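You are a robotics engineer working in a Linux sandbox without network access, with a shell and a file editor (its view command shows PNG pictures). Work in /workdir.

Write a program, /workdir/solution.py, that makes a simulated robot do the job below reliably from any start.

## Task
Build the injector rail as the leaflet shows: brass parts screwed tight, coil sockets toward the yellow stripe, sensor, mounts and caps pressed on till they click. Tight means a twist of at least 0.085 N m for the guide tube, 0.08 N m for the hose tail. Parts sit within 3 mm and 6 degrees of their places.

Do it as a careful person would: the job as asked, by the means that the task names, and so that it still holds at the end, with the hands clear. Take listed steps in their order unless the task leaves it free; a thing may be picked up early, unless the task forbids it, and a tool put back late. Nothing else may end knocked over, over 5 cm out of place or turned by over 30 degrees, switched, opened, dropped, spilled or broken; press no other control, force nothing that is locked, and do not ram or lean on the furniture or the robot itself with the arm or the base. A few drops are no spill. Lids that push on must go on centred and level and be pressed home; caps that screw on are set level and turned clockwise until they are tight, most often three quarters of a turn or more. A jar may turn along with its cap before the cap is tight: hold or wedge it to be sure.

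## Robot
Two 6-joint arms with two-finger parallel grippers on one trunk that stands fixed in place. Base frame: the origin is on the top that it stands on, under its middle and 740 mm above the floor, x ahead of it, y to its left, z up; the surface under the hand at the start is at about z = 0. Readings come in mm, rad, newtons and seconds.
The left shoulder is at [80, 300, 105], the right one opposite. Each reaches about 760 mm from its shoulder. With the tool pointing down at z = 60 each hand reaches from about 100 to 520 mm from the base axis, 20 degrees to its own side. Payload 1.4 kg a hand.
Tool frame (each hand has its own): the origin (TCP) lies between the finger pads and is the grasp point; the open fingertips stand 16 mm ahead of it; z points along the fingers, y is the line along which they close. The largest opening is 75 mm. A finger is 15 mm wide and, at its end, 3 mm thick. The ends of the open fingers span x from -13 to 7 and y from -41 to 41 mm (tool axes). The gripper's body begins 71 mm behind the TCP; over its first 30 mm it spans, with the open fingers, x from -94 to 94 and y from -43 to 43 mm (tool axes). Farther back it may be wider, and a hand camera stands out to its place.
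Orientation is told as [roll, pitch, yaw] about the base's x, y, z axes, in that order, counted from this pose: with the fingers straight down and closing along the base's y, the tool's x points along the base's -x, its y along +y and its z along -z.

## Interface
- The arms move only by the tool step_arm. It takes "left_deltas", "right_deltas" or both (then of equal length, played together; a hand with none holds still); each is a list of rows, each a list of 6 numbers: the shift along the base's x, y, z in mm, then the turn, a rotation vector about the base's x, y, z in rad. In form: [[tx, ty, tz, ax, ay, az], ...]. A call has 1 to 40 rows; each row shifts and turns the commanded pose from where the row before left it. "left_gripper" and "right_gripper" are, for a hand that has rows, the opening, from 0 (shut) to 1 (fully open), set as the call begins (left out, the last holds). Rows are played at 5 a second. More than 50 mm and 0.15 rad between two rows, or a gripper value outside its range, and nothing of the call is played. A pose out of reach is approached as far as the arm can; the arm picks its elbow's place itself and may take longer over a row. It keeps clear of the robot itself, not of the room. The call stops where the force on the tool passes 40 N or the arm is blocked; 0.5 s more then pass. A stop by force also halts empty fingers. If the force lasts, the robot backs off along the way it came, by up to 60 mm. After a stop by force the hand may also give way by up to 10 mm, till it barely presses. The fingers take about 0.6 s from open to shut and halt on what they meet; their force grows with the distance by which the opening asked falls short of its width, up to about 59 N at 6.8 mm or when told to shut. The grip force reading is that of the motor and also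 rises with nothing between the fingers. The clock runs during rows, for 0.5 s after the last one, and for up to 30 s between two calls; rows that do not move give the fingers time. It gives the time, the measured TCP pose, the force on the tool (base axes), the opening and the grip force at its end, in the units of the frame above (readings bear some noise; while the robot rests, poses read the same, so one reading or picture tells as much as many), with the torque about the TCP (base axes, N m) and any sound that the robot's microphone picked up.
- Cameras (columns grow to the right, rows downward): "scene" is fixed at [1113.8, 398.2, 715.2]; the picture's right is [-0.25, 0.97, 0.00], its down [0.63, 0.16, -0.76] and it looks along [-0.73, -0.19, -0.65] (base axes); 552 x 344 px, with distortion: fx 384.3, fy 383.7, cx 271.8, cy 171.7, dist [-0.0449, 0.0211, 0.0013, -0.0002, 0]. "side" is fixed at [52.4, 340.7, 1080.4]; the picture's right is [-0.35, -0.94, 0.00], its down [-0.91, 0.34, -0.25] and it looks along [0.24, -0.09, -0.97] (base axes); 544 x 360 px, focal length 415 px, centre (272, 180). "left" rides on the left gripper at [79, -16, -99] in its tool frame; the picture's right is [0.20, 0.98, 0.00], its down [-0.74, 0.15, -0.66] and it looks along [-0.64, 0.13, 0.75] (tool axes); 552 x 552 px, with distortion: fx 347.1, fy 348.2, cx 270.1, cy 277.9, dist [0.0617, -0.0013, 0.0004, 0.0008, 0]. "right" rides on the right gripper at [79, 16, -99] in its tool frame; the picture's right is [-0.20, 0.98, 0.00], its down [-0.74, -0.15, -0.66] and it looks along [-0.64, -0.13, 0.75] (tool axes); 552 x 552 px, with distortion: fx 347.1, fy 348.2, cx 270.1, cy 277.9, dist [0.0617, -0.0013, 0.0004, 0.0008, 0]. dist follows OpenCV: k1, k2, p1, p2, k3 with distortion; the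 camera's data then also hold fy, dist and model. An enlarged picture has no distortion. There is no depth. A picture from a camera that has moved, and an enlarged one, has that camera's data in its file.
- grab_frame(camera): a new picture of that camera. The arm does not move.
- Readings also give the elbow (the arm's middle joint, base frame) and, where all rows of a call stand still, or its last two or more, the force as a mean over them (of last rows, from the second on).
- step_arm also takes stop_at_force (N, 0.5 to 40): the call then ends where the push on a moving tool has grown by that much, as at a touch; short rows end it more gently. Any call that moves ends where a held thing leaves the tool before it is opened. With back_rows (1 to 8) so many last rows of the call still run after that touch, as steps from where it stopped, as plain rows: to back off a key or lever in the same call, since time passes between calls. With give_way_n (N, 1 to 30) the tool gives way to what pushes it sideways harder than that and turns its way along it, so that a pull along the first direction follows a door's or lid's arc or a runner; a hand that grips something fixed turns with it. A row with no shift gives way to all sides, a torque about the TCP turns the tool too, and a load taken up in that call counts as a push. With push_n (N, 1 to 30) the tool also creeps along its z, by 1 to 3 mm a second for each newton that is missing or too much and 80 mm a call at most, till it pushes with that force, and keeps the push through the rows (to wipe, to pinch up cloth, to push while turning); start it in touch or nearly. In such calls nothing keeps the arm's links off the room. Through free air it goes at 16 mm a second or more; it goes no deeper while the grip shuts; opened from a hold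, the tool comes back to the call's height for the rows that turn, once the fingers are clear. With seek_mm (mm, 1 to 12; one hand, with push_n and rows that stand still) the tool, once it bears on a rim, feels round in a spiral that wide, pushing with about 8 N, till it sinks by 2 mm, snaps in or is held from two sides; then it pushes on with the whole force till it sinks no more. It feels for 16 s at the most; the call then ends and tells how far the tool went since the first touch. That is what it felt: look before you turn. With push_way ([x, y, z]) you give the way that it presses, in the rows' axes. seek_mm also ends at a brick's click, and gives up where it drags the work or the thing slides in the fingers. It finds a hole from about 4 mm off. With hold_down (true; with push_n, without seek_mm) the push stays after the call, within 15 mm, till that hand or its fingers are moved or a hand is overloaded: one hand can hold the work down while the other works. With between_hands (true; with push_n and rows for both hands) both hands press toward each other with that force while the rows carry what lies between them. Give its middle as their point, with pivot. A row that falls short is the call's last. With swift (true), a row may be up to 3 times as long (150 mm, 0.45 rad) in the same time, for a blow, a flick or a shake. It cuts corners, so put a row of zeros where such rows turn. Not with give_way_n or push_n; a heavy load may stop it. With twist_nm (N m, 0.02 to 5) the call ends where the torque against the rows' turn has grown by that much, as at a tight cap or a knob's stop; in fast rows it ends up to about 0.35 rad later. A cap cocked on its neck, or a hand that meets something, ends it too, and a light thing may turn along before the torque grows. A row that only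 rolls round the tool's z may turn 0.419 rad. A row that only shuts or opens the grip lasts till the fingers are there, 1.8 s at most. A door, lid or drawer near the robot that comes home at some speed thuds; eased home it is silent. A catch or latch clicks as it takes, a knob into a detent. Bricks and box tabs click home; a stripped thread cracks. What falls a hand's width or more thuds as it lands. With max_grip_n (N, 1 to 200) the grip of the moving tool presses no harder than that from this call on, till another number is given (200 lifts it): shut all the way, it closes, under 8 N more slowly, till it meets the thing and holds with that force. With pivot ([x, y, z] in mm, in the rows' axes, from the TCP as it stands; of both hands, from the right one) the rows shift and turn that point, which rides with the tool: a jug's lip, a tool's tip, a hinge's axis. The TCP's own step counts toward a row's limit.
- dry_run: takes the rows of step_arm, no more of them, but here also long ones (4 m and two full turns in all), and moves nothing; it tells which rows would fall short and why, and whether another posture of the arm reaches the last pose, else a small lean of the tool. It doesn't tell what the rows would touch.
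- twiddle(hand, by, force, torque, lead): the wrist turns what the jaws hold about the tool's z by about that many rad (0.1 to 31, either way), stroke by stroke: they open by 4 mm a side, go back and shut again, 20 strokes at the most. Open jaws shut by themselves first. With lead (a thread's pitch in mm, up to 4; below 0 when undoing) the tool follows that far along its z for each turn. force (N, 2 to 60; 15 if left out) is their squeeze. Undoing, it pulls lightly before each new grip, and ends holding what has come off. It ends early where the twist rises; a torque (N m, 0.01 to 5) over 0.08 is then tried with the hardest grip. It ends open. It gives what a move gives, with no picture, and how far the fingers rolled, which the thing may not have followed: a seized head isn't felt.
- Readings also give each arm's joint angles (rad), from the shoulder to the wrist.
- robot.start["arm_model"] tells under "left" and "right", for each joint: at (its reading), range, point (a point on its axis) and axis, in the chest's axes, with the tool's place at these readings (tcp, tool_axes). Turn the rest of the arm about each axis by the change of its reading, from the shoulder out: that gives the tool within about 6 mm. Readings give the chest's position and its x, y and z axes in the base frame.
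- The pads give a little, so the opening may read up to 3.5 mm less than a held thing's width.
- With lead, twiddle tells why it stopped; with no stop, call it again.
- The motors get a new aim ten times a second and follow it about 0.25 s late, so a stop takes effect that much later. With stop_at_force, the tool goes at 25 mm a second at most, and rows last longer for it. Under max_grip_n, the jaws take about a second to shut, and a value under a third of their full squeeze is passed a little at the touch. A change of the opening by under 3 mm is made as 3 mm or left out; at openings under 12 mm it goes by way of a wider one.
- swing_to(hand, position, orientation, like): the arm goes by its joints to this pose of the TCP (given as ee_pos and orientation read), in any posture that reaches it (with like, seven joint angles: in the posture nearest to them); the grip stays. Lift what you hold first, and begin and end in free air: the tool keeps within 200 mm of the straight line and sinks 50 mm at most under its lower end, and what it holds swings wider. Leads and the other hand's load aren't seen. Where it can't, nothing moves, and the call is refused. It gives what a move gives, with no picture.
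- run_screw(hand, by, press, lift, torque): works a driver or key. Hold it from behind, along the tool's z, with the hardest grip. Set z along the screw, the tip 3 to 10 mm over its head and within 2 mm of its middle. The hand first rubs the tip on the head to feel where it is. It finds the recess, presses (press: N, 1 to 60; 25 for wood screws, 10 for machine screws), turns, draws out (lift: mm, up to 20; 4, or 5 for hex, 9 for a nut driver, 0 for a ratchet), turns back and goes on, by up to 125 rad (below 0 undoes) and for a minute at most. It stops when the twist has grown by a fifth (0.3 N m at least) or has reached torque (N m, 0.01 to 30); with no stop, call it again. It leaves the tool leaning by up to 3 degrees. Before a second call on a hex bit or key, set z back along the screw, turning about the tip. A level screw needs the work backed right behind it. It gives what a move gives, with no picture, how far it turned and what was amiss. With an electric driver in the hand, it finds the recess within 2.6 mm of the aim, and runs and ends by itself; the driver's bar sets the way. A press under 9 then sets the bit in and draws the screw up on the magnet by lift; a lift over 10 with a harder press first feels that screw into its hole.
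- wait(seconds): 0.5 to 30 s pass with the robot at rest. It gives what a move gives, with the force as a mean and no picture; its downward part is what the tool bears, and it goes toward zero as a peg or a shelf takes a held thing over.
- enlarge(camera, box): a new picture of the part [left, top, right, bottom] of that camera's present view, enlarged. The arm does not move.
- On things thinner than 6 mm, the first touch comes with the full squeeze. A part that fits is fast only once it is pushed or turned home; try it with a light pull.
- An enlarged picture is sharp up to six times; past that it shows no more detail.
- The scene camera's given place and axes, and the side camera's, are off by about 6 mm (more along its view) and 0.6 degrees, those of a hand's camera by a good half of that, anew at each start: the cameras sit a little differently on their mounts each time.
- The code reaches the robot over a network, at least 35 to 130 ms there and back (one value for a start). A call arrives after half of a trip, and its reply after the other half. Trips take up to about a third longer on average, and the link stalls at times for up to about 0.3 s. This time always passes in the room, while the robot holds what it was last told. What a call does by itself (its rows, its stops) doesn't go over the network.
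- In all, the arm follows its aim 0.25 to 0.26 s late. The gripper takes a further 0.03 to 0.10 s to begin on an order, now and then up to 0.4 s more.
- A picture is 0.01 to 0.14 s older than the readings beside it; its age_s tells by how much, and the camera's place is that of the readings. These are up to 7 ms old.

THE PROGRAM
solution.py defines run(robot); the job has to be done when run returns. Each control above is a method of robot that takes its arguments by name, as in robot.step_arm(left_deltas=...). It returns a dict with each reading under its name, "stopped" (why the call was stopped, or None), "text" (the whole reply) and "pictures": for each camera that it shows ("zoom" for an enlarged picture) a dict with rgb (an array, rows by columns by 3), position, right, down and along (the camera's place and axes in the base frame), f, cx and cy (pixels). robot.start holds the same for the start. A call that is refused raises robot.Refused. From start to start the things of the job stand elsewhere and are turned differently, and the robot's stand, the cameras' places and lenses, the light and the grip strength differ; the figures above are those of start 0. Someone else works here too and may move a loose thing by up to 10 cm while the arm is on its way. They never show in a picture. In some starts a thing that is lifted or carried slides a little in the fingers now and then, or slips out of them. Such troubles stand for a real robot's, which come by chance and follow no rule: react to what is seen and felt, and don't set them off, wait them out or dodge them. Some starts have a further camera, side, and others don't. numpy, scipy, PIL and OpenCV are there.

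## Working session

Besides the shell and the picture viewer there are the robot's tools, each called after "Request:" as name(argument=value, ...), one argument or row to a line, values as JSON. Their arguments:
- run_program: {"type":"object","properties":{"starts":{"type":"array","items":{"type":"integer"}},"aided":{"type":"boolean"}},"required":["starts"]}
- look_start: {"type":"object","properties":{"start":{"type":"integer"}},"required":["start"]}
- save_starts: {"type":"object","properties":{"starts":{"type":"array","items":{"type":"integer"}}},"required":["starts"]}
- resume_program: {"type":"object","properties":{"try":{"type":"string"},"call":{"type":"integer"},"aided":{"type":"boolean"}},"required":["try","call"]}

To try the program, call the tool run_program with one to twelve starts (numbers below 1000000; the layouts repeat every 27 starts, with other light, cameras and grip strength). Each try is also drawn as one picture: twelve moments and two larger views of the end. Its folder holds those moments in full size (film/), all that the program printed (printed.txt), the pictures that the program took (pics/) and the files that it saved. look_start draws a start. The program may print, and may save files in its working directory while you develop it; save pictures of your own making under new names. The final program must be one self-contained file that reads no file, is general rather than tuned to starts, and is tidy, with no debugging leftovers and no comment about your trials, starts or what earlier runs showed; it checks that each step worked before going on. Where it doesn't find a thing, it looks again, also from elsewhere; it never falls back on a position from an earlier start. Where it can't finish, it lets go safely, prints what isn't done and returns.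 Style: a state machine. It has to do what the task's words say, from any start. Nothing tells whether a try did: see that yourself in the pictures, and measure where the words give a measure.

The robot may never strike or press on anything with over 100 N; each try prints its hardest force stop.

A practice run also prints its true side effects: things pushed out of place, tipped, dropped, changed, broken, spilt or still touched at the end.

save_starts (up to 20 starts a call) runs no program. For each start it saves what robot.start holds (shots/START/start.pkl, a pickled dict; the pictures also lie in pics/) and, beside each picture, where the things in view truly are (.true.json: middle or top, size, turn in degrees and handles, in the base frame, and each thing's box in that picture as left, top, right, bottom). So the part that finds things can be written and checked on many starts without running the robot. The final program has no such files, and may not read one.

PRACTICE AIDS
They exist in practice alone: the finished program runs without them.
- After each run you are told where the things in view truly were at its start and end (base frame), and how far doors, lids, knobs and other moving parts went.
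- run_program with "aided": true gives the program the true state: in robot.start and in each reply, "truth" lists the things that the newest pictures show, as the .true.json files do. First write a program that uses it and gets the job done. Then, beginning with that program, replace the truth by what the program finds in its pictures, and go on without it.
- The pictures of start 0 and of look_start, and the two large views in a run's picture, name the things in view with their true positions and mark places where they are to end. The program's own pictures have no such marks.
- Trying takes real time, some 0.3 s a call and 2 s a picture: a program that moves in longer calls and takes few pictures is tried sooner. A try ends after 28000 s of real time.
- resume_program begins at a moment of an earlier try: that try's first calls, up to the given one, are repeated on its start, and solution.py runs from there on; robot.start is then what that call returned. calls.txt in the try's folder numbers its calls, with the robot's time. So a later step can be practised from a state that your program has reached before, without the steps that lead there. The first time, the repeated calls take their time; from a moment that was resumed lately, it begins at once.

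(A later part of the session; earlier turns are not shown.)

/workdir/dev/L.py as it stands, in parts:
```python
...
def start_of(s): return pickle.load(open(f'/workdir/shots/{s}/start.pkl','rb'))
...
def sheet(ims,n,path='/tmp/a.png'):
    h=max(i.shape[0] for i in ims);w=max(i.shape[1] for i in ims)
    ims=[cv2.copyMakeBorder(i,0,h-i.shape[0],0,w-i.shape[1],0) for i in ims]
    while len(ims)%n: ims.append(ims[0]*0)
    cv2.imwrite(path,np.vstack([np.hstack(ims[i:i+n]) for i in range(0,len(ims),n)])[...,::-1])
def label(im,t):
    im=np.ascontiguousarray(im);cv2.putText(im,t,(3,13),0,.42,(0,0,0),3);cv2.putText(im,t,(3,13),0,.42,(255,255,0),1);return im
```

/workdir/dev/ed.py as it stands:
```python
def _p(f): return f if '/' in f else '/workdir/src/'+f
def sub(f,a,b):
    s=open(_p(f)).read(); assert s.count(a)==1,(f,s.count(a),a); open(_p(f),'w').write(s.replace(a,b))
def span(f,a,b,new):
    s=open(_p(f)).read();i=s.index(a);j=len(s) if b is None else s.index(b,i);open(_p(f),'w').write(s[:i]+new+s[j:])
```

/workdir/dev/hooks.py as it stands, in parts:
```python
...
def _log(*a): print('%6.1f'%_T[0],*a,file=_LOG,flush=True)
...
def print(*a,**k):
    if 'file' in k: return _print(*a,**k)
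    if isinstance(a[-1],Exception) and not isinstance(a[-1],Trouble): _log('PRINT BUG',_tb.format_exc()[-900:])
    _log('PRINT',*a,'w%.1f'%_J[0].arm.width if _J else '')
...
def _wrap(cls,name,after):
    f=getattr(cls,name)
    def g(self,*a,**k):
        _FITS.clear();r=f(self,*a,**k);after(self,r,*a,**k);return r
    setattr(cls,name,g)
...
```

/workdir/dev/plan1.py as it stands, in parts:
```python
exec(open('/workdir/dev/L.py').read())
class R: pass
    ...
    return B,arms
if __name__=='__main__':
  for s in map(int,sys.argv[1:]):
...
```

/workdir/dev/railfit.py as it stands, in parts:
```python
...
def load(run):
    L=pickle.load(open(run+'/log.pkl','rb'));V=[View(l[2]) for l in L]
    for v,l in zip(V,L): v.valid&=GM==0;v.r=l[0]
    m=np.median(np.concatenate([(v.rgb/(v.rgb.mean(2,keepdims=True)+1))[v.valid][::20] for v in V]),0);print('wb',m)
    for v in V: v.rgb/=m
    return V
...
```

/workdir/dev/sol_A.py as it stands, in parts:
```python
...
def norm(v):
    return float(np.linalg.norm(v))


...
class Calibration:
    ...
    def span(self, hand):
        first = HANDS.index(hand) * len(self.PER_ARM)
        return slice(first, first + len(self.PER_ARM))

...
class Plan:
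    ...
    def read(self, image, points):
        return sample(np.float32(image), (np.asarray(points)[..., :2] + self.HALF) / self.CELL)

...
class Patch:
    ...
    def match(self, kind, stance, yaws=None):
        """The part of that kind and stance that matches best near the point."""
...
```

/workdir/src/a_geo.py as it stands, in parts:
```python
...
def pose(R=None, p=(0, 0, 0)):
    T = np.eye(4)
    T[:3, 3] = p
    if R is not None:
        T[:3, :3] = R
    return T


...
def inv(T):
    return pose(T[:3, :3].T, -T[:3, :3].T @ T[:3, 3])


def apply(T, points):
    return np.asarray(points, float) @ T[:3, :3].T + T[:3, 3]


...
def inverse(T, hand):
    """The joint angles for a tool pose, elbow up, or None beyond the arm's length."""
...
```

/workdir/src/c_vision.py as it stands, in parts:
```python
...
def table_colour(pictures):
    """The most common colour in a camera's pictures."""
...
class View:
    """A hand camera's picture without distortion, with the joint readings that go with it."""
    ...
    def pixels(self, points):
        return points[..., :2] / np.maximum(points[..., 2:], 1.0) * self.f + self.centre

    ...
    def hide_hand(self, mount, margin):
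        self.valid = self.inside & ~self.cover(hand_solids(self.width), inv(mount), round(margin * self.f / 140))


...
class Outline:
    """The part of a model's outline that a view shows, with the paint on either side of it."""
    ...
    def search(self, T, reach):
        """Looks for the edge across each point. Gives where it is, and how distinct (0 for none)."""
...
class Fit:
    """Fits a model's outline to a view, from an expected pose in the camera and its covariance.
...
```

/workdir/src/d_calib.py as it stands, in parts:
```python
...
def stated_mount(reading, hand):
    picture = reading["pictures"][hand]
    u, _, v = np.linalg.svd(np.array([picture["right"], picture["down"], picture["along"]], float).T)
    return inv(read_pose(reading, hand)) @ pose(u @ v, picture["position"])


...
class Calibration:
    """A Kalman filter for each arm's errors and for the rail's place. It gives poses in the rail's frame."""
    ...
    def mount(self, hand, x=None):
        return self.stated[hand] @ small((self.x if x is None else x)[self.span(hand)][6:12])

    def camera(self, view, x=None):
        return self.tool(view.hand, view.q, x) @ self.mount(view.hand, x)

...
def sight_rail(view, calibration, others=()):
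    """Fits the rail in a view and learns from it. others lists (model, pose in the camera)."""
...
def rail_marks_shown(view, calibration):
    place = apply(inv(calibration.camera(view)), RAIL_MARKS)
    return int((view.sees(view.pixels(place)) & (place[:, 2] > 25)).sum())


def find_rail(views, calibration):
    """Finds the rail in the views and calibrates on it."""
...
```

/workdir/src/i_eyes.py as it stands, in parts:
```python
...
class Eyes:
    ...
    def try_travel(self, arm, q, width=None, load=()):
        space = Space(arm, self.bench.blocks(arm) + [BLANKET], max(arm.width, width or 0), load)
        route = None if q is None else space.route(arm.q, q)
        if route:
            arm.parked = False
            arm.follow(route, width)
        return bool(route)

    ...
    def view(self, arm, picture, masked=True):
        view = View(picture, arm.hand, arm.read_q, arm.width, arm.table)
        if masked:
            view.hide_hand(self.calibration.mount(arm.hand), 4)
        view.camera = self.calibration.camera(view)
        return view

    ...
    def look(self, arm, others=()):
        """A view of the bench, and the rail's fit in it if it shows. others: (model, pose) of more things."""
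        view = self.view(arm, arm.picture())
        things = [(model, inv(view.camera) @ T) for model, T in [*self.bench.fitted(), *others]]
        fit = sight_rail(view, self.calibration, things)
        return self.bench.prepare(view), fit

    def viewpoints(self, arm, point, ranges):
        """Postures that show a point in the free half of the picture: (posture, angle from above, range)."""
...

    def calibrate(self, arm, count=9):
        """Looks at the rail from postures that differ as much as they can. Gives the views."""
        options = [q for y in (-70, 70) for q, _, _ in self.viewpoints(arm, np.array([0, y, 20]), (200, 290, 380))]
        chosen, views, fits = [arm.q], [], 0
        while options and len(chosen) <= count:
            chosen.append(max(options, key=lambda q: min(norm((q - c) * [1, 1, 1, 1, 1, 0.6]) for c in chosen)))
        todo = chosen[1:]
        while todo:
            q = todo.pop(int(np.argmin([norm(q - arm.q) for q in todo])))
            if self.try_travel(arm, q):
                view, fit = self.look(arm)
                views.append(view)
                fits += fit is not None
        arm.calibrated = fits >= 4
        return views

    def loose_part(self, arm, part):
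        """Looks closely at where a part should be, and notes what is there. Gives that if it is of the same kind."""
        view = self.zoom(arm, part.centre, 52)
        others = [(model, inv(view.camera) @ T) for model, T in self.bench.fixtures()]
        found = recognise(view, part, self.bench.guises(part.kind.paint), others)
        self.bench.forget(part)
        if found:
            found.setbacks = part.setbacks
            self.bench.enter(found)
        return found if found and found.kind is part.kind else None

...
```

```bash
cd /workdir && cat > dev/rp.py <<'EOF'
exec(open('/workdir/dev/L.py').read())
def replay(run,s,n=17):
    st=start_of(s);cal=Calibration(st);F=sorted(glob.glob(f'runs/{run}_start{s}/pics/*_left.png'),key=lambda f:int(f.split('/')[-1].split('_')[0]))[1:n+1];P=[]
    for f in F:
        p=json.load(open(f[:-3]+'json'));p['rgb']=cv2.imread(f)[...,::-1].copy()
        u,_,v=np.linalg.svd(np.array([p['right'],p['down'],p['along']]).T);P.append((p,inverse(pose(u@v,p['position'])@inv(cal.stated['left']),'left')))
    tc=table_colour([p for p,_ in P[:8]]);V=[View(p,'left',q,0,tc) for p,q in P]
    for v in V: v.hide_hand(cal.mount('left'),6)
    return V,cal
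if __name__=='__main__':
    V,cal=replay('023',38);ims=[];fi=Fit.__init__
    def f(self,view,model,T,S,reach,others=(),first=None):
        fi(self,view,model,T,S,reach,others,first);t='%d sup %.2f len %d sur %.1f'%(V.index(view),self.support,self.length,self.surprise);print(t)
        im=np.clip(view.rgb,0,255).astype('u1').copy()
        for u in view.pixels(apply(self.pose,Outline(view,model,self.pose).points)): cv2.circle(im,tuple(np.int32(u+.5)),1,(255,0,0),-1)
        ims.append(label(cv2.resize(im[:400],(345,250),interpolation=cv2.INTER_AREA),t))
    Fit.__init__=f
    print(find_rail(V[:8],cal))
    for v in V[8:]: v.camera=cal.camera(v);print(' marks',rail_marks_shown(v,cal),end=' ');sight_rail(v,cal)
    sheet(ims[:16],4)
EOF
OMP_NUM_THREADS=1 python dev/rp.py; grep -n -A36 "def search" src/c_vision.py | cut -d- -f2- | cut -c1-150
```

```text
4 sup 0.82 len 369 sur 1.9
5 sup 0.83 len 297 sur 2.0
3 sup 0.79 len 242 sur 1.5
True
 marks 7  marks 6  marks 13 10 sup 0.80 len 299 sur 1.3
 marks 7  marks 6  marks 7  marks 9 14 sup 0.67 len 266 sur 1.7
 marks 5  marks 8 16 sup 0.84 len 214 sur 1.5
139:    def search(self, T, reach):
        """Looks for the edge across each point. Gives where it is, and how distinct (0 for none)."""
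        view, n = self.view, len(self.points)
        uv = view.pixels(apply(T, self.points))
        if not n:
            return uv, np.zeros(0)
        steps = np.arange(-math.ceil(reach) - 4, math.ceil(reach) + 4.1, 0.5)
        lines = uv[:, None] + self.normals[:, None] * steps[:, None]
        rgb = sample(view.rgb, lines)
        logs = np.log((rgb + 10) / 138)
        signal = np.zeros(logs.shape[:2], np.float32)
        tinted = np.zeros(n, bool)
        for paint in TINTS:
            sign = (self.inner == paint) * 1.0 - (self.outer == paint)
            if paint == "black":
                sign[tinted] = 0
            if sign.any():
                signal += sign[:, None] * tint(paint, logs)
                tinted |= sign != 0
        fall = (signal[:, 5:-11] + signal[:, 2:-14] - signal[:, 11:-5] - signal[:, 14:-2]) / 2
        plain = np.linalg.norm((logs[:, 5:-11] - logs[:, 11:-5]) @ CONTRAST, axis=2)
        fall = np.where(tinted[:, None], fall, np.minimum(plain, 0.6))
        seen = view.sees(lines)
        fall *= seen[:, 2:-14] & seen[:, 14:-2]
        best = (fall * np.exp(-0.5 * (steps[8:-8] / (1.2 * reach)) ** 2)).argmax(1)
        rows = np.arange(n)
        across = rgb[rows, best + 4] - rgb[rows, best + 12]
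        chroma = np.isin(self.inner, CHROMATIC) | np.isin(self.outer, CHROMATIC)
        across -= 0.8 * across.mean(1, keepdims=True) * chroma[:, None]
        slope = np.maximum(np.einsum("nsk,nk->ns", rgb[:, :-2] - rgb[:, 2:], across), 0) ** 2
        slope *= np.abs(steps[1:-1] - steps[best + 8, None]) <= 2
        offset = (slope * steps[1:-1]).sum(1) / (slope.sum(1) + 1e-9)
        strength = np.clip(fall[rows, best] * 4 - 0.4, 0, 1) * (slope.sum(1) > 0)
        return uv + self.normals * offset[:, None], strength


def agreement(view, model, T, others=()):
```

```bash
cd /workdir && cat > /tmp/e.py <<'EOF'
exec(open('dev/ed.py').read())
span('i_eyes.py','    def calibrate(self, arm, count=9):','    def loose_part','''    def calibrate(self, arm, count=9):
        """Looks at the rail from postures that differ much, and from others if it shows too seldom. Gives the views."""
        views, fits = [], 0
        for end, ranges in ((70, (200, 290, 380)), (30, (290, 380)), (10, (250, 330, 420))):
            options = [q for y in (-end, end) for q, _, _ in self.viewpoints(arm, np.array([0, y, 20]), ranges)]
            chosen = [arm.q]
            while options and len(chosen) <= count:
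                chosen.append(max(options, key=lambda q: min(norm((q - c) * [1, 1, 1, 1, 1, 0.6]) for c in chosen)))
            todo = chosen[1:]
            while todo:
                q = todo.pop(int(np.argmin([norm(q - arm.q) for q in todo])))
                if self.try_travel(arm, q):
                    view, fit = self.look(arm)
                    views.append(view)
                    fits += fit is not None
            arm.calibrated = fits >= 4
            if arm.calibrated:
                break
        return views

''')
EOF
python /tmp/e.py; cat src/*.py > solution.py; python -c "import solution"; diff dev/sol_A.py solution.py | grep -c '^[<>]'; python - <<'EOF'
import glob,os,collections
R=collections.defaultdict(list)
for d in sorted(glob.glob('runs/0[12]*_start*')):
    F=sorted(glob.glob(d+'/shot_*.jpg'))
    if len(F)>25:
        t=[int(os.path.basename(f).split('_')[2]) for f in(F[0],F[-1])];m=[os.path.getmtime(f) for f in(F[0],F[-1])]
        R[d[5:8]].append((t[1]-t[0],round((m[1]-m[0])/(t[1]-t[0]),2)))
for k,v in R.items(): print(k,len(glob.glob('runs/%s_*'%k)),v[:6])
EOF
```

```text
30
012 3 [(536, 1.98), (428, 1.88)]
014 3 [(680, 1.99), (635, 1.99), (650, 1.97)]
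015 4 [(642, 2.11), (672, 2.1), (887, 2.03), (599, 2.06)]
019 12 [(1911, 1.93), (2298, 1.95), (1696, 2.0), (1707, 2.01), (1698, 2.02), (1410, 1.89)]
021 12 [(1536, 1.89), (1700, 1.84), (1970, 1.81), (1698, 1.84), (1705, 1.83), (1485, 1.87)]
022 12 [(346, 2.28), (468, 2.43), (410, 2.64), (410, 2.14), (437, 2.37), (357, 5.07)]
```

```bash
cd /workdir && cp solution.py dev/sol_B.py && cat > dev/short.py <<'EOF'

# ---- short aided practice: only the first steps
_T0=_time.time()
def _cal(self,r,arm,*a): _log('CALIB',arm.hand,len(r),arm.calibrated)
_wrap(Eyes,'calibrate',_cal)
def _setup(job):
    if 'truth' not in job.robot.start: return
    B=job.bench
    for name in('find','plan','check','search','comb'):
        def g(self,f=getattr(Job,name)): return self.finish if _time.time()-_T0>1320 or _T[0]>760 else f(self)
        setattr(Job,name,g)
    B.slots[:]=[B.slots[i] for i in(0,4,8,12,16)]
EOF
cat src/*.py dev/hooks.py dev/short.py > solution.py; python -c "import ast;ast.parse(open('solution.py').read())"; ls runs/023_start33/film
```

```text
00_0s.png
01_53s.png
02_115s.png
03_174s.png
04_307s.png
05_480s.png
06_735s.png
07_971s.png
08_1196s.png
09_1399s.png
10_1723s.png
11_2076s.png
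```

Request:
run_program(
  starts=[38,30,65,40,41,42,43,44,45,49],
  aided=true,
)

```text
start 38: the program ran to its end; ended at 695 s after 416 calls; force stops 1, the hardest at 44 N; side effects: none; picture: runs/025_start38/film.png
truly, at the start (base frame, mm): plunger middle [527.0, -144.0, 13.0], turned 135.0 degrees; injector coil middle [521.0, 365.0, 14.0], turned -131.0 degrees; plunger middle [208.0, 171.0, 13.0], turned -29.0 degrees; injector coil middle [374.0, 592.0, 14.0], turned 105.0 degrees; plunger middle [423.0, 196.0, 13.0], turned 125.0 degrees; injector coil middle [498.0, 272.0, 14.0], turned -68.0 degrees; plunger middle [417.0, 102.0, 13.0], turned 56.0 degrees; injector coil middle [427.0, 330.0, 14.0], turned -157.0 degrees; guide tube middle [234.0, 478.0, 10.0], turned 99.0 degrees; coil cap middle [448.0, 151.0, 8.0], turned -158.0 degrees; guide tube middle [643.0, 592.0, 10.0], turned -178.0 degrees; coil cap middle [422.0, -79.0, 8.0], turned -76.0 degrees; guide tube middle [436.0, 455.0, 10.0], turned 83.0 degrees; coil cap middle [516.0, 219.0, 8.0], turned 161.0 degrees; guide tube middle [192.0, 275.0, 10.0], turned 30.0 degrees; coil cap middle [115.0, 184.0, 8.0], turned 155.0 degrees
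truly, at the end (base frame, mm): plunger middle [527.0, -144.0, 13.0], turned 135.0 degrees; injector coil middle [521.0, 365.0, 14.0], turned -131.0 degrees; plunger middle [206.0, 169.0, 13.0], turned -23.0 degrees; injector coil middle [374.0, 592.0, 14.0], turned 105.0 degrees; injector coil middle [498.0, 272.0, 14.0], turned -68.0 degrees; plunger middle [417.0, 102.0, 13.0], turned 56.0 degrees; injector coil middle [334.0, 230.0, 64.0], turned -92.0 degrees; guide tube middle [240.0, 478.0, 10.0], turned 83.0 degrees; coil cap middle [341.0, 230.0, 86.0], turned 173.0 degrees; guide tube middle [643.0, 592.0, 10.0], turned -178.0 degrees; coil cap middle [422.0, -79.0, 8.0], turned -76.0 degrees; guide tube middle [341.0, 230.0, 62.0], turned -111.0 degrees; coil cap middle [516.0, 219.0, 8.0], turned 161.0 degrees; guide tube middle [208.0, 100.0, 10.0], turned 144.0 degrees; coil cap middle [115.0, 184.0, 8.0], turned 155.0 degrees; hose tail middle [506.0, 35.0, 10.0], turned 110.0 degrees
t 695 ##### effort 65 cpu 57

start 30: the program ran to its end; ended at 865 s after 433 calls; force stops 1, the hardest at 46 N; side effects: none; picture: runs/025_start30/film.png
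truly, at the start (base frame, mm): plunger middle [557.0, -221.0, 13.0], turned -95.0 degrees; injector coil middle [174.0, 228.0, 14.0], turned 94.0 degrees; plunger middle [304.0, -142.0, 13.0], turned 97.0 degrees; injector coil middle [420.0, 165.0, 14.0], turned 163.0 degrees; plunger middle [490.0, -128.0, 13.0], turned 68.0 degrees; injector coil middle [230.0, 99.0, 14.0], turned 178.0 degrees; plunger middle [769.0, -39.0, 13.0], turned -108.0 degrees; injector coil middle [191.0, 16.0, 14.0], turned 142.0 degrees; guide tube middle [427.0, 95.0, 10.0], turned -14.0 degrees; coil cap middle [301.0, 75.0, 8.0], turned -39.0 degrees; guide tube middle [257.0, 185.0, 10.0], turned 58.0 degrees; coil cap middle [714.0, -43.0, 8.0], turned 1.0 degrees; guide tube middle [323.0, -93.0, 10.0], turned -32.0 degrees; coil cap middle [396.0, -129.0, 8.0], turned -171.0 degrees; guide tube middle [169.0, -67.0, 10.0], turned 81.0 degrees; coil cap middle [687.0, 147.0, 8.0], turned 66.0 degrees
truly, at the end (base frame, mm): plunger middle [557.0, -221.0, 13.0], turned -95.0 degrees; injector coil middle [174.0, 228.0, 14.0], turned 94.0 degrees; plunger middle [328.0, -122.0, 6.0], turned 129.0 degrees; injector coil middle [293.0, -156.0, 14.0], turned 31.0 degrees; injector coil middle [230.0, 99.0, 14.0], turned 178.0 degrees; plunger middle [769.0, -39.0, 13.0], turned -108.0 degrees; injector coil middle [191.0, 16.0, 14.0], turned 142.0 degrees; guide tube middle [427.0, 95.0, 10.0], turned -14.0 degrees; coil cap middle [301.0, 75.0, 8.0], turned -39.0 degrees; guide tube middle [257.0, 185.0, 10.0], turned 58.0 degrees; coil cap middle [714.0, -43.0, 8.0], turned 1.0 degrees; guide tube middle [489.0, -28.0, 62.0], turned 177.0 degrees; coil cap middle [396.0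, -129.0, 8.0], turned -171.0 degrees; guide tube middle [184.0, -63.0, 10.0], turned 82.0 degrees; coil cap middle [687.0, 147.0, 8.0], turned 66.0 degrees; hose tail middle [627.0, 44.0, 10.0], turned 88.0 degrees
t 864 ###.. effort 31 cpu 225

start 65: the program ran to its end; ended at 474 s after 304 calls; force stops 1, the hardest at 43 N; side effects: none; picture: runs/025_start65/film.png
truly, at the start (base frame, mm): plunger middle [527.0, -144.0, 13.0], turned 135.0 degrees; injector coil middle [521.0, 365.0, 14.0], turned -131.0 degrees; plunger middle [208.0, 171.0, 13.0], turned -29.0 degrees; injector coil middle [374.0, 592.0, 14.0], turned 105.0 degrees; plunger middle [423.0, 196.0, 13.0], turned 125.0 degrees; injector coil middle [498.0, 272.0, 14.0], turned -68.0 degrees; plunger middle [417.0, 102.0, 13.0], turned 56.0 degrees; injector coil middle [427.0, 330.0, 14.0], turned -157.0 degrees; guide tube middle [234.0, 478.0, 10.0], turned 99.0 degrees; coil cap middle [448.0, 151.0, 8.0], turned -158.0 degrees; guide tube middle [643.0, 592.0, 10.0], turned -178.0 degrees; coil cap middle [422.0, -79.0, 8.0], turned -76.0 degrees; guide tube middle [436.0, 455.0, 10.0], turned 83.0 degrees; coil cap middle [516.0, 219.0, 8.0], turned 161.0 degrees; guide tube middle [192.0, 275.0, 10.0], turned 30.0 degrees; coil cap middle [115.0, 184.0, 8.0], turned 155.0 degrees
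truly, at the end (base frame, mm): plunger middle [527.0, -144.0, 13.0], turned 135.0 degrees; injector coil middle [521.0, 365.0, 14.0], turned -131.0 degrees; plunger middle [207.0, 171.0, 13.0], turned -27.0 degrees; injector coil middle [374.0, 592.0, 14.0], turned 105.0 degrees; injector coil middle [498.0, 272.0, 14.0], turned -68.0 degrees; plunger middle [417.0, 102.0, 13.0], turned 56.0 degrees; injector coil middle [334.0, 230.0, 64.0], turned -91.0 degrees; guide tube middle [234.0, 478.0, 10.0], turned 99.0 degrees; coil cap middle [341.0, 230.0, 86.0], turned -178.0 degrees; guide tube middle [643.0, 592.0, 10.0], turned -178.0 degrees; coil cap middle [422.0, -79.0, 8.0], turned -76.0 degrees; guide tube middle [436.0, 455.0, 10.0], turned 83.0 degrees; coil cap middle [516.0, 219.0, 8.0], turned 161.0 degrees; guide tube middle [341.0, 230.0, 62.0], turned 178.0 degrees; coil cap middle [115.0, 184.0, 8.0], turned 155.0 degrees; hose tail middle [506.0, 35.0, 10.0], turned 110.0 degrees
t 473 ##### effort 60 cpu 43

start 40: the program ran to its end; ended at 462 s after 280 calls; force stops 0; side effects: none; picture: runs/025_start40/film.png
truly, at the start (base frame, mm): plunger middle [418.0, 449.0, 13.0], turned -104.0 degrees; injector coil middle [277.0, 640.0, 14.0], turned 170.0 degrees; plunger middle [251.0, 347.0, 13.0], turned -55.0 degrees; injector coil middle [480.0, 572.0, 14.0], turned -140.0 degrees; plunger middle [406.0, 239.0, 13.0], turned 109.0 degrees; injector coil middle [113.0, 508.0, 14.0], turned -99.0 degrees; plunger middle [418.0, 348.0, 13.0], turned -16.0 degrees; injector coil middle [529.0, 489.0, 14.0], turned -53.0 degrees; guide tube middle [126.0, 587.0, 10.0], turned 114.0 degrees; coil cap middle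 [453.0, 471.0, 8.0], turned 104.0 degrees; guide tube middle [571.0, 800.0, 10.0], turned 32.0 degrees; coil cap middle [202.0, 56.0, 8.0], turned 41.0 degrees; guide tube middle [394.0, 704.0, 10.0], turned -119.0 degrees; coil cap middle [542.0, 431.0, 8.0], turned 77.0 degrees; guide tube middle [221.0, 724.0, 10.0], turned 163.0 degrees; coil cap middle [469.0, 126.0, 8.0], turned -180.0 degrees
truly, at the end (base frame, mm): injector coil middle [277.0, 640.0, 14.0], turned 170.0 degrees; plunger middle [251.0, 347.0, 13.0], turned -55.0 degrees; injector coil middle [342.0, 366.0, 64.0], turned -86.0 degrees; plunger middle [406.0, 239.0, 13.0], turned 109.0 degrees; injector coil middle [113.0, 508.0, 14.0], turned -99.0 degrees; plunger middle [418.0, 348.0, 13.0], turned -16.0 degrees; injector coil middle [529.0, 489.0, 14.0], turned -53.0 degrees; guide tube middle [348.0, 366.0, 62.0], turned 153.0 degrees; coil cap middle [348.0, 366.0, 86.0], turned -7.0 degrees; guide tube middle [571.0, 800.0, 10.0], turned 32.0 degrees; coil cap middle [202.0, 56.0, 8.0], turned 41.0 degrees; guide tube middle [394.0, 704.0, 10.0], turned -119.0 degrees; coil cap middle [542.0, 431.0, 8.0], turned 77.0 degrees; guide tube middle [221.0, 724.0, 10.0], turned 163.0 degrees; coil cap middle [469.0, 126.0, 8.0], turned -180.0 degrees; hose tail middle [545.0, 31.0, 10.0], turned 11.0 degrees
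t 462 ##### effort 57 cpu 38

start 41: the program ran to its end; ended at 496 s after 300 calls; force stops 0; side effects: none; picture: runs/025_start41/film.png
truly, at the start (base frame, mm): plunger middle [488.0, 69.0, 13.0], turned 120.0 degrees; injector coil middle [167.0, 358.0, 14.0], turned -150.0 degrees; plunger middle [417.0, 9.0, 13.0], turned -115.0 degrees; injector coil middle [504.0, 552.0, 14.0], turned 123.0 degrees; plunger middle [329.0, 127.0, 13.0], turned -104.0 degrees; injector coil middle [408.0, 392.0, 14.0], turned -21.0 degrees; plunger middle [214.0, 237.0, 13.0], turned -72.0 degrees; injector coil middle [423.0, 483.0, 14.0], turned 121.0 degrees; guide tube middle [144.0, 434.0, 10.0], turned -116.0 degrees; coil cap middle [186.0, 130.0, 8.0], turned 179.0 degrees; guide tube middle [313.0, 581.0, 10.0], turned -152.0 degrees; coil cap middle [141.0, 59.0, 8.0], turned -21.0 degrees; guide tube middle [432.0, 248.0, 10.0], turned 7.0 degrees; coil cap middle [296.0, -108.0, 8.0], turned -91.0 degrees; guide tube middle [482.0, 687.0, 10.0], turned -59.0 degrees; coil cap middle [373.0, -71.0, 8.0], turned -129.0 degrees
truly, at the end (base frame, mm): plunger middle [488.0, 69.0, 13.0], turned 120.0 degrees; injector coil middle [167.0, 358.0, 14.0], turned -150.0 degrees; plunger middle [417.0, 9.0, 13.0], turned -115.0 degrees; injector coil middle [504.0, 552.0, 14.0], turned 123.0 degrees; plunger middle [330.0, 128.0, 13.0], turned -104.0 degrees; injector coil middle [316.0, 257.0, 64.0], turned -94.0 degrees; injector coil middle [423.0, 483.0, 14.0], turned 121.0 degrees; guide tube middle [144.0, 434.0, 10.0], turned -116.0 degrees; coil cap middle [322.0, 257.0, 86.0], turned 171.0 degrees; guide tube middle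 [313.0, 581.0, 10.0], turned -152.0 degrees; coil cap middle [141.0, 59.0, 8.0], turned -21.0 degrees; guide tube middle [322.0, 257.0, 62.0], turned 96.0 degrees; coil cap middle [296.0, -108.0, 8.0], turned -91.0 degrees; guide tube middle [482.0, 687.0, 10.0], turned -59.0 degrees; coil cap middle [373.0, -71.0, 8.0], turned -129.0 degrees; hose tail middle [368.0, 79.0, 10.0], turned -62.0 degrees
t 495 ##### effort 61 cpu 44

start 42: the program ran to its end; ended at 451 s after 299 calls; force stops 0; side effects: none; picture: runs/025_start42/film.png
truly, at the start (base frame, mm): plunger middle [476.0, 73.0, 13.0], turned -132.0 degrees; injector coil middle [312.0, 631.0, 14.0], turned 167.0 degrees; plunger middle [454.0, 261.0, 13.0], turned 5.0 degrees; injector coil middle [276.0, 520.0, 14.0], turned -142.0 degrees; plunger middle [206.0, 88.0, 13.0], turned 90.0 degrees; injector coil middle [465.0, 511.0, 14.0], turned -51.0 degrees; plunger middle [469.0, 291.0, 13.0], turned 22.0 degrees; injector coil middle [469.0, 383.0, 14.0], turned 35.0 degrees; coil cap middle [239.0, 391.0, 8.0], turned 117.0 degrees; guide tube middle [436.0, 588.0, 10.0], turned 33.0 degrees; coil cap middle [501.0, 172.0, 8.0], turned 93.0 degrees; guide tube middle [211.0, 680.0, 10.0], turned -75.0 degrees; coil cap middle [222.0, -73.0, 8.0], turned 176.0 degrees; guide tube middle [211.0, 506.0, 10.0], turned 107.0 degrees; coil cap middle [372.0, 36.0, 8.0], turned -117.0 degrees; hose tail middle [189.0, 13.0, 10.0], turned 118.0 degrees
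truly, at the end (base frame, mm): plunger middle [476.0, 73.0, 13.0], turned -132.0 degrees; injector coil middle [312.0, 631.0, 14.0], turned 167.0 degrees; plunger middle [454.0, 261.0, 13.0], turned 5.0 degrees; injector coil middle [276.0, 520.0, 14.0], turned -142.0 degrees; plunger middle [189.0, 101.0, 6.0], turned 61.0 degrees; injector coil middle [465.0, 511.0, 14.0], turned -51.0 degrees; injector coil middle [359.0, 279.0, 64.0], turned -91.0 degrees; guide tube middle [104.0, 493.0, 10.0], turned 74.0 degrees; coil cap middle [365.0, 278.0, 86.0], turned 118.0 degrees; guide tube middle [436.0, 588.0, 10.0], turned 33.0 degrees; coil cap middle [501.0, 172.0, 8.0], turned 93.0 degrees; coil cap middle [222.0, -73.0, 8.0], turned 176.0 degrees; guide tube middle [365.0, 278.0, 62.0], turned -150.0 degrees; coil cap middle [372.0, 36.0, 8.0], turned -117.0 degrees; hose tail middle [189.0, 13.0, 10.0], turned 118.0 degrees; temperature sensor middle [462.0, -67.0, 9.0], turned -123.0 degrees
t 451 ##### effort 57 cpu 37

start 43: the program ran to its end; ended at 489 s after 315 calls; force stops 0; side effects: none; picture: runs/025_start43/film.png
truly, at the start (base frame, mm): plunger middle [505.0, 8.0, 13.0], turned 29.0 degrees; injector coil middle [396.0, 580.0, 14.0], turned 106.0 degrees; plunger middle [458.0, 107.0, 13.0], turned -15.0 degrees; injector coil middle [186.0, 410.0, 14.0], turned 116.0 degrees; plunger middle [525.0, 128.0, 13.0], turned 18.0 degrees; injector coil middle [516.0, 259.0, 14.0], turned 8.0 degrees; plunger middle [431.0, 175.0, 13.0], turned 56.0 degrees; injector coil middle [247.0, 470.0, 14.0], turned 32.0 degrees; guide tube middle [405.0, 526.0, 10.0], turned -160.0 degrees; coil cap middle [243.0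, 286.0, 8.0], turned -4.0 degrees; guide tube middle [628.0, 569.0, 10.0], turned 36.0 degrees; coil cap middle [205.0, 180.0, 8.0], turned 6.0 degrees; guide tube middle [175.0, 253.0, 10.0], turned 124.0 degrees; coil cap middle [250.0, 93.0, 8.0], turned 140.0 degrees; guide tube middle [267.0, 557.0, 10.0], turned -125.0 degrees; coil cap middle [391.0, -38.0, 8.0], turned -94.0 degrees
truly, at the end (base frame, mm): plunger middle [505.0, 8.0, 13.0], turned 29.0 degrees; injector coil middle [396.0, 580.0, 14.0], turned 106.0 degrees; plunger middle [458.0, 107.0, 13.0], turned -15.0 degrees; injector coil middle [346.0, 186.0, 64.0], turned -87.0 degrees; plunger middle [525.0, 128.0, 13.0], turned 18.0 degrees; injector coil middle [566.0, 196.0, 14.0], turned 14.0 degrees; injector coil middle [247.0, 470.0, 14.0], turned 32.0 degrees; guide tube middle [405.0, 526.0, 10.0], turned -160.0 degrees; coil cap middle [352.0, 187.0, 86.0], turned -25.0 degrees; guide tube middle [628.0, 569.0, 10.0], turned 36.0 degrees; coil cap middle [205.0, 180.0, 8.0], turned 6.0 degrees; guide tube middle [352.0, 187.0, 62.0], turned 175.0 degrees; coil cap middle [250.0, 93.0, 8.0], turned 140.0 degrees; guide tube middle [267.0, 557.0, 10.0], turned -125.0 degrees; coil cap middle [391.0, -38.0, 8.0], turned -94.0 degrees; hose tail middle [118.0, -75.0, 10.0], turned 125.0 degrees
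t 489 ##### effort 58 cpu 42

start 44: the program ran to its end; ended at 466 s after 278 calls; force stops 0; side effects: none; picture: runs/025_start44/film.png
truly, at the start (base frame, mm): plunger middle [469.0, -1.0, 13.0], turned 143.0 degrees; injector coil middle [441.0, 332.0, 14.0], turned 109.0 degrees; plunger middle [380.0, -131.0, 13.0], turned -32.0 degrees; injector coil middle [402.0, 137.0, 14.0], turned 60.0 degrees; plunger middle [162.0, 85.0, 13.0], turned -97.0 degrees; injector coil middle [289.0, 535.0, 14.0], turned -84.0 degrees; plunger middle [131.0, -100.0, 13.0], turned 151.0 degrees; injector coil middle [161.0, 365.0, 14.0], turned 136.0 degrees; guide tube middle [378.0, 269.0, 10.0], turned 125.0 degrees; coil cap middle [171.0, -254.0, 8.0], turned 114.0 degrees; guide tube middle [191.0, 205.0, 10.0], turned -136.0 degrees; coil cap middle [264.0, -249.0, 8.0], turned -126.0 degrees; guide tube middle [447.0, 455.0, 10.0], turned 118.0 degrees; coil cap middle [425.0, -179.0, 8.0], turned -85.0 degrees; guide tube middle [366.0, 403.0, 10.0], turned -5.0 degrees; coil cap middle [68.0, -139.0, 8.0], turned -112.0 degrees
truly, at the end (base frame, mm): plunger middle [469.0, -1.0, 13.0], turned 143.0 degrees; injector coil middle [441.0, 332.0, 14.0], turned 109.0 degrees; plunger middle [380.0, -131.0, 13.0], turned -32.0 degrees; injector coil middle [270.0, 86.0, 64.0], turned -91.0 degrees; plunger middle [276.0, 86.0, 51.0], turned -143.0 degrees; injector coil middle [289.0, 535.0, 14.0], turned -84.0 degrees; plunger middle [131.0, -100.0, 13.0], turned 151.0 degrees; injector coil middle [161.0, 365.0, 14.0], turned 136.0 degrees; guide tube middle [378.0, 269.0, 10.0], turned 125.0 degrees; coil cap middle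 [171.0, -254.0, 8.0], turned 114.0 degrees; guide tube middle [276.0, 85.0, 62.0], turned 99.0 degrees; coil cap middle [264.0, -249.0, 8.0], turned -126.0 degrees; guide tube middle [447.0, 455.0, 10.0], turned 118.0 degrees; coil cap middle [425.0, -179.0, 8.0], turned -85.0 degrees; guide tube middle [368.0, 396.0, 10.0], turned -13.0 degrees; coil cap middle [276.0, 85.0, 86.0], turned 10.0 degrees
t 466 ##### effort 57 cpu 40

start 45: the program ran to its end; ended at 532 s after 340 calls; force stops 1, the hardest at 312 N; side effects: none; picture: runs/025_start45/film.png
truly, at the start (base frame, mm): plunger middle [501.0, 288.0, 13.0], turned 162.0 degrees; injector coil middle [208.0, 466.0, 14.0], turned -174.0 degrees; plunger middle [204.0, 339.0, 13.0], turned 57.0 degrees; injector coil middle [478.0, 438.0, 14.0], turned -27.0 degrees; plunger middle [265.0, 42.0, 13.0], turned -133.0 degrees; injector coil middle [430.0, 240.0, 14.0], turned -93.0 degrees; plunger middle [177.0, 5.0, 13.0], turned -79.0 degrees; injector coil middle [497.0, 577.0, 14.0], turned -20.0 degrees; guide tube middle [328.0, 554.0, 10.0], turned -117.0 degrees; coil cap middle [539.0, 22.0, 8.0], turned -164.0 degrees; guide tube middle [314.0, 674.0, 10.0], turned -47.0 degrees; coil cap middle [424.0, -40.0, 8.0], turned 29.0 degrees; guide tube middle [422.0, 629.0, 10.0], turned 171.0 degrees; coil cap middle [368.0, 69.0, 8.0], turned 159.0 degrees; guide tube middle [393.0, 391.0, 10.0], turned -34.0 degrees; coil cap middle [207.0, 296.0, 8.0], turned -120.0 degrees
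truly, at the end (base frame, mm): plunger middle [501.0, 288.0, 13.0], turned 162.0 degrees; injector coil middle [208.0, 466.0, 14.0], turned -174.0 degrees; injector coil middle [478.0, 438.0, 14.0], turned -27.0 degrees; plunger middle [265.0, 42.0, 13.0], turned -133.0 degrees; injector coil middle [332.0, 241.0, 64.0], turned -83.0 degrees; plunger middle [166.0, 23.0, 6.0], turned -155.0 degrees; injector coil middle [497.0, 577.0, 14.0], turned -20.0 degrees; guide tube middle [328.0, 554.0, 10.0], turned -117.0 degrees; coil cap middle [539.0, 22.0, 8.0], turned -164.0 degrees; guide tube middle [314.0, 674.0, 10.0], turned -47.0 degrees; coil cap middle [424.0, -40.0, 8.0], turned 29.0 degrees; guide tube middle [422.0, 629.0, 10.0], turned 171.0 degrees; coil cap middle [368.0, 69.0, 8.0], turned 159.0 degrees; guide tube middle [338.0, 242.0, 62.0], turned 177.0 degrees; coil cap middle [338.0, 242.0, 86.0], turned -169.0 degrees; hose tail middle [187.0, 134.0, 20.0], turned 0.0 degrees
t 532 ##### effort 65 cpu 51

start 49: the program ran to its end; ended at 444 s after 279 calls; force stops 0; side effects: none; picture: runs/025_start49/film.png
truly, at the start (base frame, mm): plunger middle [90.0, -23.0, 6.0], turned -128.0 degrees; injector coil middle [236.0, 208.0, 14.0], turned -177.0 degrees; plunger middle [149.0, 145.0, 13.0], turned 108.0 degrees; injector coil middle [414.0, 92.0, 14.0], turned 125.0 degrees; plunger middle [310.0, -38.0, 13.0], turned -77.0 degrees; injector coil middle [319.0, 440.0, 14.0], turned 83.0 degrees; plunger middle [340.0, -195.0, 13.0], turned -25.0 degrees; injector coil middle [548.0, 317.0, 14.0], turned 103.0 degrees; guide tube middle [354.0, 33.0, 10.0], turned 50.0 degrees; coil cap middle [222.0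, -107.0, 8.0], turned -36.0 degrees; guide tube middle [280.0, 357.0, 10.0], turned -88.0 degrees; coil cap middle [338.0, -118.0, 8.0], turned -26.0 degrees; guide tube middle [530.0, 156.0, 10.0], turned -124.0 degrees; coil cap middle [172.0, -97.0, 8.0], turned 15.0 degrees; guide tube middle [467.0, 344.0, 10.0], turned 40.0 degrees; coil cap middle [181.0, 110.0, 8.0], turned 114.0 degrees
truly, at the end (base frame, mm): plunger middle [90.0, -23.0, 6.0], turned -128.0 degrees; injector coil middle [236.0, 208.0, 14.0], turned -177.0 degrees; injector coil middle [313.0, 114.0, 64.0], turned -130.0 degrees; plunger middle [310.0, -38.0, 13.0], turned -77.0 degrees; injector coil middle [319.0, 440.0, 14.0], turned 83.0 degrees; plunger middle [340.0, -195.0, 13.0], turned -25.0 degrees; injector coil middle [548.0, 317.0, 14.0], turned 103.0 degrees; guide tube middle [317.0, 110.0, 62.0], turned 69.0 degrees; coil cap middle [222.0, -107.0, 8.0], turned -36.0 degrees; guide tube middle [280.0, 357.0, 10.0], turned -88.0 degrees; coil cap middle [338.0, -118.0, 8.0], turned -26.0 degrees; guide tube middle [530.0, 156.0, 10.0], turned -124.0 degrees; coil cap middle [172.0, -97.0, 8.0], turned 15.0 degrees; guide tube middle [467.0, 344.0, 10.0], turned 40.0 degrees; coil cap middle [317.0, 110.0, 86.0], turned 115.0 degrees; hose tail middle [278.0, -87.0, 10.0], turned 103.0 degrees
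t 443 ##### effort 58 cpu 39
```

```bash
cd /workdir && cp dev/sol_B.py solution.py; grep -H CALIB runs/025_*/log.txt | cut -c10-60 | tr '\n' ';'; echo; for s in 45 38 65 30; do echo "== $s"; grep -B7 -A2 -m1 "PRINT Trouble: the arm was stopped.*\(force\|block\)" runs/025_start$s/log.txt | cut -c1-260; grep "stopped in" runs/025_start$s/log.txt | grep -v "twist\|PRINT" | cut -c1-260; done; grep -H PRINT runs/025_*/log.txt | cut -c10-150
```

```text
start30/log.txt:  58.3 CALIB left 9 True;start30/log.txt: 510.6 CALIB right 9 True;start38/log.txt:  60.4 CALIB left 9 True;start40/log.txt:  65.2 CALIB left 9 True;start41/log.txt:  58.8 CALIB left 9 True;start42/log.txt:  57.9 CALIB left 9 True;start43/log.txt:  55.4 CALIB left 9 True;start44/log.txt:  62.7 CALIB left 9 True;start45/log.txt:  59.7 CALIB left 9 True;start49/log.txt:  54.4 CALIB left 9 True;start65/log.txt:  57.4 CALIB left 9 True;
== 45
 389.2   amend cost 0.0 tilt -79 -> ('lying', array([-140., -180.,   10.]))
 389.2 SET_DOWN #218 
 392.7   held ['0.79', '0.79'] w18.9 was p[-7.9  0.6 11.1] ax[ 56.2  -0.2 -11.2] now p[-7.9  0.7 11.1] ax[ 56.2  -0.7 -11.2]
 394.2   slide off [ 3.9 -7.5 14.1]
 396.0   slide off [ 4.2 -7.8 18.8]
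 397.1   slide off [ 2.2 -6.2 13.7]
 398.3   #224 step_arm {} F [0.4 0.4 2.2] M [-9.  2.  3.] w 19.1 tcp [206.8  92.5  18.2] | stops so far: 1, the hardest at 312 N stopped in row 3 (left hand): the force on the tool passed its limit at 312 N (the readings are from after the stop); the commanded
 398.3 PRINT Trouble: the arm was stopped: stopped in row 3 (left hand): the force on the tool passed its limit at 312 N (the readings are from after the stop); the commanded pose is now the measured one w19.1
 398.3 PUT_BACK #224 
 399.3   slide off [-2.6  6.8 -6.1]
 304.5   stroke 0.54 of 0.85 stopped in row 6 (left hand): the torque grew by the amount asked; the commanded pose is now the measured one [ 0.1  0.9 -0.3]
 398.3   #224 step_arm {} F [0.4 0.4 2.2] M [-9.  2.  3.] w 19.1 tcp [206.8  92.5  18.2] | stops so far: 1, the hardest at 312 N stopped in row 3 (left hand): the force on the tool passed its limit at 312 N (the readings are from after the stop); the commanded
== 38
 433.7   amend cost 4.3 tilt -43 -> ('upright', array([-160. , -220. ,   12.5]))
 433.7 SET_DOWN #233 
 440.6   held ['0.92', '0.92'] w18.9 was p[-10.3   0.1  20.2] ax[ 39.    0.3 -41.9] now p[-10.4   0.2  20.3] ax[ 39.1   0.5 -41.9]
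 442.3   slide off [ 1.7 -2.5 10.8]
 444.0   slide off [ 2.4 -3.5 17.6]
 445.2   slide off [ 1.5 -2.7 13.4]
 446.4   #239 step_arm {} F [0.7 0.9 6.7] M [43. -4.  7.] w 18.9 tcp [163.7  69.   46.4] | stops so far: 1, the hardest at 44 N stopped in row 2 (left hand): the force on the tool passed its limit at 44 N (the readings are from after the stop); the commanded p
 446.4 PRINT Trouble: the arm was stopped: stopped in row 2 (left hand): the force on the tool passed its limit at 44 N (the readings are from after the stop); the commanded pose is now the measured one w18.9
 446.4 PUT_BACK #239 
 447.6   slide off [-0.1  0.5 -9.5]
 388.2   stroke 0.51 of 0.88 stopped in row 6 (left hand): the torque grew by the amount asked; the commanded pose is now the measured one [ 0.4  1.2 -1. ]
 446.4   #239 step_arm {} F [0.7 0.9 6.7] M [43. -4.  7.] w 18.9 tcp [163.7  69.   46.4] | stops so far: 1, the hardest at 44 N stopped in row 2 (left hand): the force on the tool passed its limit at 44 N (the readings are from after the stop); the commanded p
== 65
 315.3   held ['0.94', '0.94'] w18.7 was p[-9.   0.  20.3] ax[ 38.2  -0.  -42.7] now p[-10.2  -0.   20.4] ax[ 39.2   0.1 -41.8]
 315.3   amend cost 4.3 tilt -43 -> ('upright', array([-160. , -220. ,   12.5]))
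 315.3 SET_DOWN #177 
 321.9   held ['0.92', '0.93'] w18.7 was p[-10.2  -0.   20.4] ax[ 39.2   0.1 -41.8] now p[-10.4   0.1  20.6] ax[ 39.2  -0.1 -41.8]
 323.4   slide off [ 0.9 -0.4 10.8]
 325.0   slide off [ 1.8 -1.3 16.9]
 326.4   #182 step_arm {} F [-0.4  1.   5.6] M [40. -8.  2.] w 18.7 tcp [163.   72.5  45. ] | stops so far: 1, the hardest at 43 N stopped in row 3 (left hand): the force on the tool passed its limit at 43 N (the readings are from after the stop); the commande
 326.4 PRINT Trouble: the arm was stopped: stopped in row 3 (left hand): the force on the tool passed its limit at 43 N (the readings are from after the stop); the commanded pose is now the measured one w18.7
 326.4 PUT_BACK #182 
 327.5   slide off [ 0.1 -1.2 -7. ]
 272.4   stroke 0.53 of 0.87 stopped in row 6 (left hand): the torque grew by the amount asked; the commanded pose is now the measured one [ 0.   0.1 -0.5]
 326.4   #182 step_arm {} F [-0.4  1.   5.6] M [40. -8.  2.] w 18.7 tcp [163.   72.5  45. ] | stops so far: 1, the hardest at 43 N stopped in row 3 (left hand): the force on the tool passed its limit at 43 N (the readings are from after the stop); the commande
== 30
 596.1   settle 8.9
 596.1 PRINT Trouble: the hand didn't get to the mount w41.2
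 596.1 PUT_BACK #341 
 596.1 BACK_OFF #341 
 597.5   slide off [ -1.   -2.4 -28.9]
 597.5 FIND #342 mount -104
 603.5   #343 step_arm {} F [-5.3  7.2 -0.9] M [-10.   5.  13.] w 38.6 tcp [259.5  -3.8  35.3] | stops so far: 1, the hardest at 46 N stopped in row 20 (left hand): the force on the tool passed its limit at 46 N (the readings are from after the stop); the comm
 603.5 PRINT Trouble: the arm was stopped: stopped in row 20 (left hand): the force on the tool passed its limit at 46 N (the readings are from after the stop); the commanded pose is now the measured one w38.6
 603.5 PUT_BACK #343 
 603.5 BACK_OFF #343 
 125.7   #81 step_arm {'push_n': 6, 'seek_mm': 4} F [-0.2 -0.4 -0.5] M [11.  1.  1.] w 10.4 tcp [485.6 -29.9  67.8] | the left tool went since the first touch: [2.2, -0.9, -8.2] stopped in row 3 (left hand): it sank and bears again, or is held from two sides; 
 422.3   stroke 1.09 of 1.16 stopped in row 10 (left hand): the torque grew by the amount asked; the commanded pose is now the measured one [ 2.  -1.1  0.4]
 603.5   #343 step_arm {} F [-5.3  7.2 -0.9] M [-10.   5.  13.] w 38.6 tcp [259.5  -3.8  35.3] | stops so far: 1, the hardest at 46 N stopped in row 20 (left hand): the force on the tool passed its limit at 46 N (the readings are from after the stop); the comm
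start30/log.txt: 596.1 PRINT Trouble: the hand didn't get to the mount w41.2
start30/log.txt: 603.5 PRINT Trouble: the arm was stopped: stopped in row 20 (left hand): the force on the tool passed its limit at 46 N (the
start30/log.txt: 757.6 PRINT Not done: the coil at -63 mm along the rail w47.8
start30/log.txt: 757.6 PRINT Not done: the cap at -63 mm along the rail w47.8
start38/log.txt: 446.4 PRINT Trouble: the arm was stopped: stopped in row 2 (left hand): the force on the tool passed its limit at 44 N (the 
start41/log.txt: 350.1 PRINT Trouble: the hand didn't get to the mount w37.7
start45/log.txt: 367.6 PRINT Trouble: the hand didn't get to the mount w37.9
start45/log.txt: 398.3 PRINT Trouble: the arm was stopped: stopped in row 3 (left hand): the force on the tool passed its limit at 312 N (the
start65/log.txt: 326.4 PRINT Trouble: the arm was stopped: stopped in row 3 (left hand): the force on the tool passed its limit at 43 N (the 
```

```bash
cd /workdir && cat > /tmp/q.py <<'EOF'
import pickle,glob,numpy as np,re,collections
for s,t,p in[(45,398,(207,92)),(38,446,(164,69)),(30,603,(259,-4))]:
    T={}
    for f in sorted(glob.glob('runs/025_start%d/d_*.pkl'%s)):
        if int(f.split('/d_')[1][:4])<=t:
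            d=pickle.load(open(f,'rb'))
            for x in d['truth'] or []:
                if np.hypot(x['centre'][0]-p[0],x['centre'][1]-p[1])<75: T[x['name'],tuple(np.round(x['centre']))]=f[-18:]
    print(s,[(n,[int(v) for v in c]) for n,c in T],'kinds in map',sorted({q[0] for q in d['parts']}))
D=collections.defaultdict(list)
for f in glob.glob('runs/02[12]_*/log.txt'):
    st=None;k=0
    for l in open(f):
        m=re.match(r'\s*[\d.]+ ([A-Z_]+) #',l)
        if m: st=m.group(1);D[st].append(0)
        m=re.search(r'slide off \[(.*)\]',l)
        if m: D[st][-1]=max(D[st][-1],float(m.group(1).split()[2]))
for k in('SET_DOWN','PICK','ALIGN','SCREW','PRESS','PUT_BACK'): print(k,len(D[k]),np.sort(D[k])[-10:])
EOF
python /tmp/q.py; awk '$1>575 && $1<604' runs/025_start30/log.txt | cut -c1-170 | head -24; awk '$1>335 && $1<351' runs/025_start41/log.txt | cut -c1-150 | head -16
```

```text
45 [] kinds in map [4, 5, 6]
38 [('guide tube', [183, -2, 10]), ('guide tube', [201, 105, 10])] kinds in map [4, 5, 6]
30 [('injector coil', [191, 16, 14])] kinds in map [4, 5, 6]
SET_DOWN 191 [4.7 4.7 4.8 4.9 4.9 5.  5.  5.3 5.7 6. ]
PICK 495 [5.5 5.7 5.9 5.9 6.3 6.4 6.5 7.4 7.6 9. ]
ALIGN 289 [0.  0.  0.  0.  0.  0.  3.6 4.  4.5 4.7]
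SCREW 59 [0.  3.6 3.8 3.9 4.  4.  4.1 4.2 4.6 5.2]
PRESS 80 [0.  0.  0.  0.  0.  0.  0.  0.  0.  4.3]
PUT_BACK 68 [0.  0.  0.  0.  0.  0.  0.  4.6 4.6 5.9]
 586.1   loose mount lying [-60.  273.4   8.1] sup 0.97 lying d[-5.1  3.4  2.2] z0.3 dyaw -1
 586.1 PICK #332 
 587.2   settle 2.3
 588.9   slide off [-6.8  1.8 13.3]
 590.1   slide off [-6.7  1.2 12.5]
 591.1   slide off [-6.5  1.  11.7]
 592.0   slide off [-7.4  2.8 10.6]
 592.0   settle 13.7
 593.1   slide off [-7.1  1.4 10.2]
 594.1   slide off [-6.9  0.9  9.7]
 595.1   slide off [-6.5  2.   6.7]
 596.1   slide off [-6.3  2.   5.4]
 596.1   settle 8.9
 596.1 PRINT Trouble: the hand didn't get to the mount w41.2
 596.1 PUT_BACK #341 
 596.1 BACK_OFF #341 
 597.5   slide off [ -1.   -2.4 -28.9]
 597.5 FIND #342 mount -104
 603.5   #343 step_arm {} F [-5.3  7.2 -0.9] M [-10.   5.  13.] w 38.6 tcp [259.5  -3.8  35.3] | stops so far: 1, the hardest at 46 N stopped in row 20 (left hand): the f
 603.5 PRINT Trouble: the arm was stopped: stopped in row 20 (left hand): the force on the tool passed its limit at 46 N (the readings are from after the stop); the comma
 603.5 PUT_BACK #343 
 603.5 BACK_OFF #343 
 603.5 FIND #343 mount -104
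 340.9   loose mount lying [ 130.4 -150.7    6.1] sup 0.79 lying d[-1.7 -1.8  0. ] z-3.9 dyaw -0
 340.9 PICK #177 
 342.1   settle 1.6
 343.6   slide off [ 0.2 -1.2  8.6]
 344.6   slide off [ 1.3 -1.6  8.7]
 345.6   slide off [ 1.8 -1.7  8.6]
 346.6   slide off [ 1.7 -1.6  8.2]
 346.6   settle 8.6
 347.6   slide off [ 1.8 -1.6  7.6]
 348.4   slide off [ 1.7 -1.5  7.4]
 349.2   slide off [ 1.4 -1.1  6.9]
 350.1   slide off [ 1.4 -1.1  6.5]
 350.1   settle 6.8
 350.1 PRINT Trouble: the hand didn't get to the mount w37.7
 350.1 PUT_BACK #186 
 350.1 BACK_OFF #186 
```

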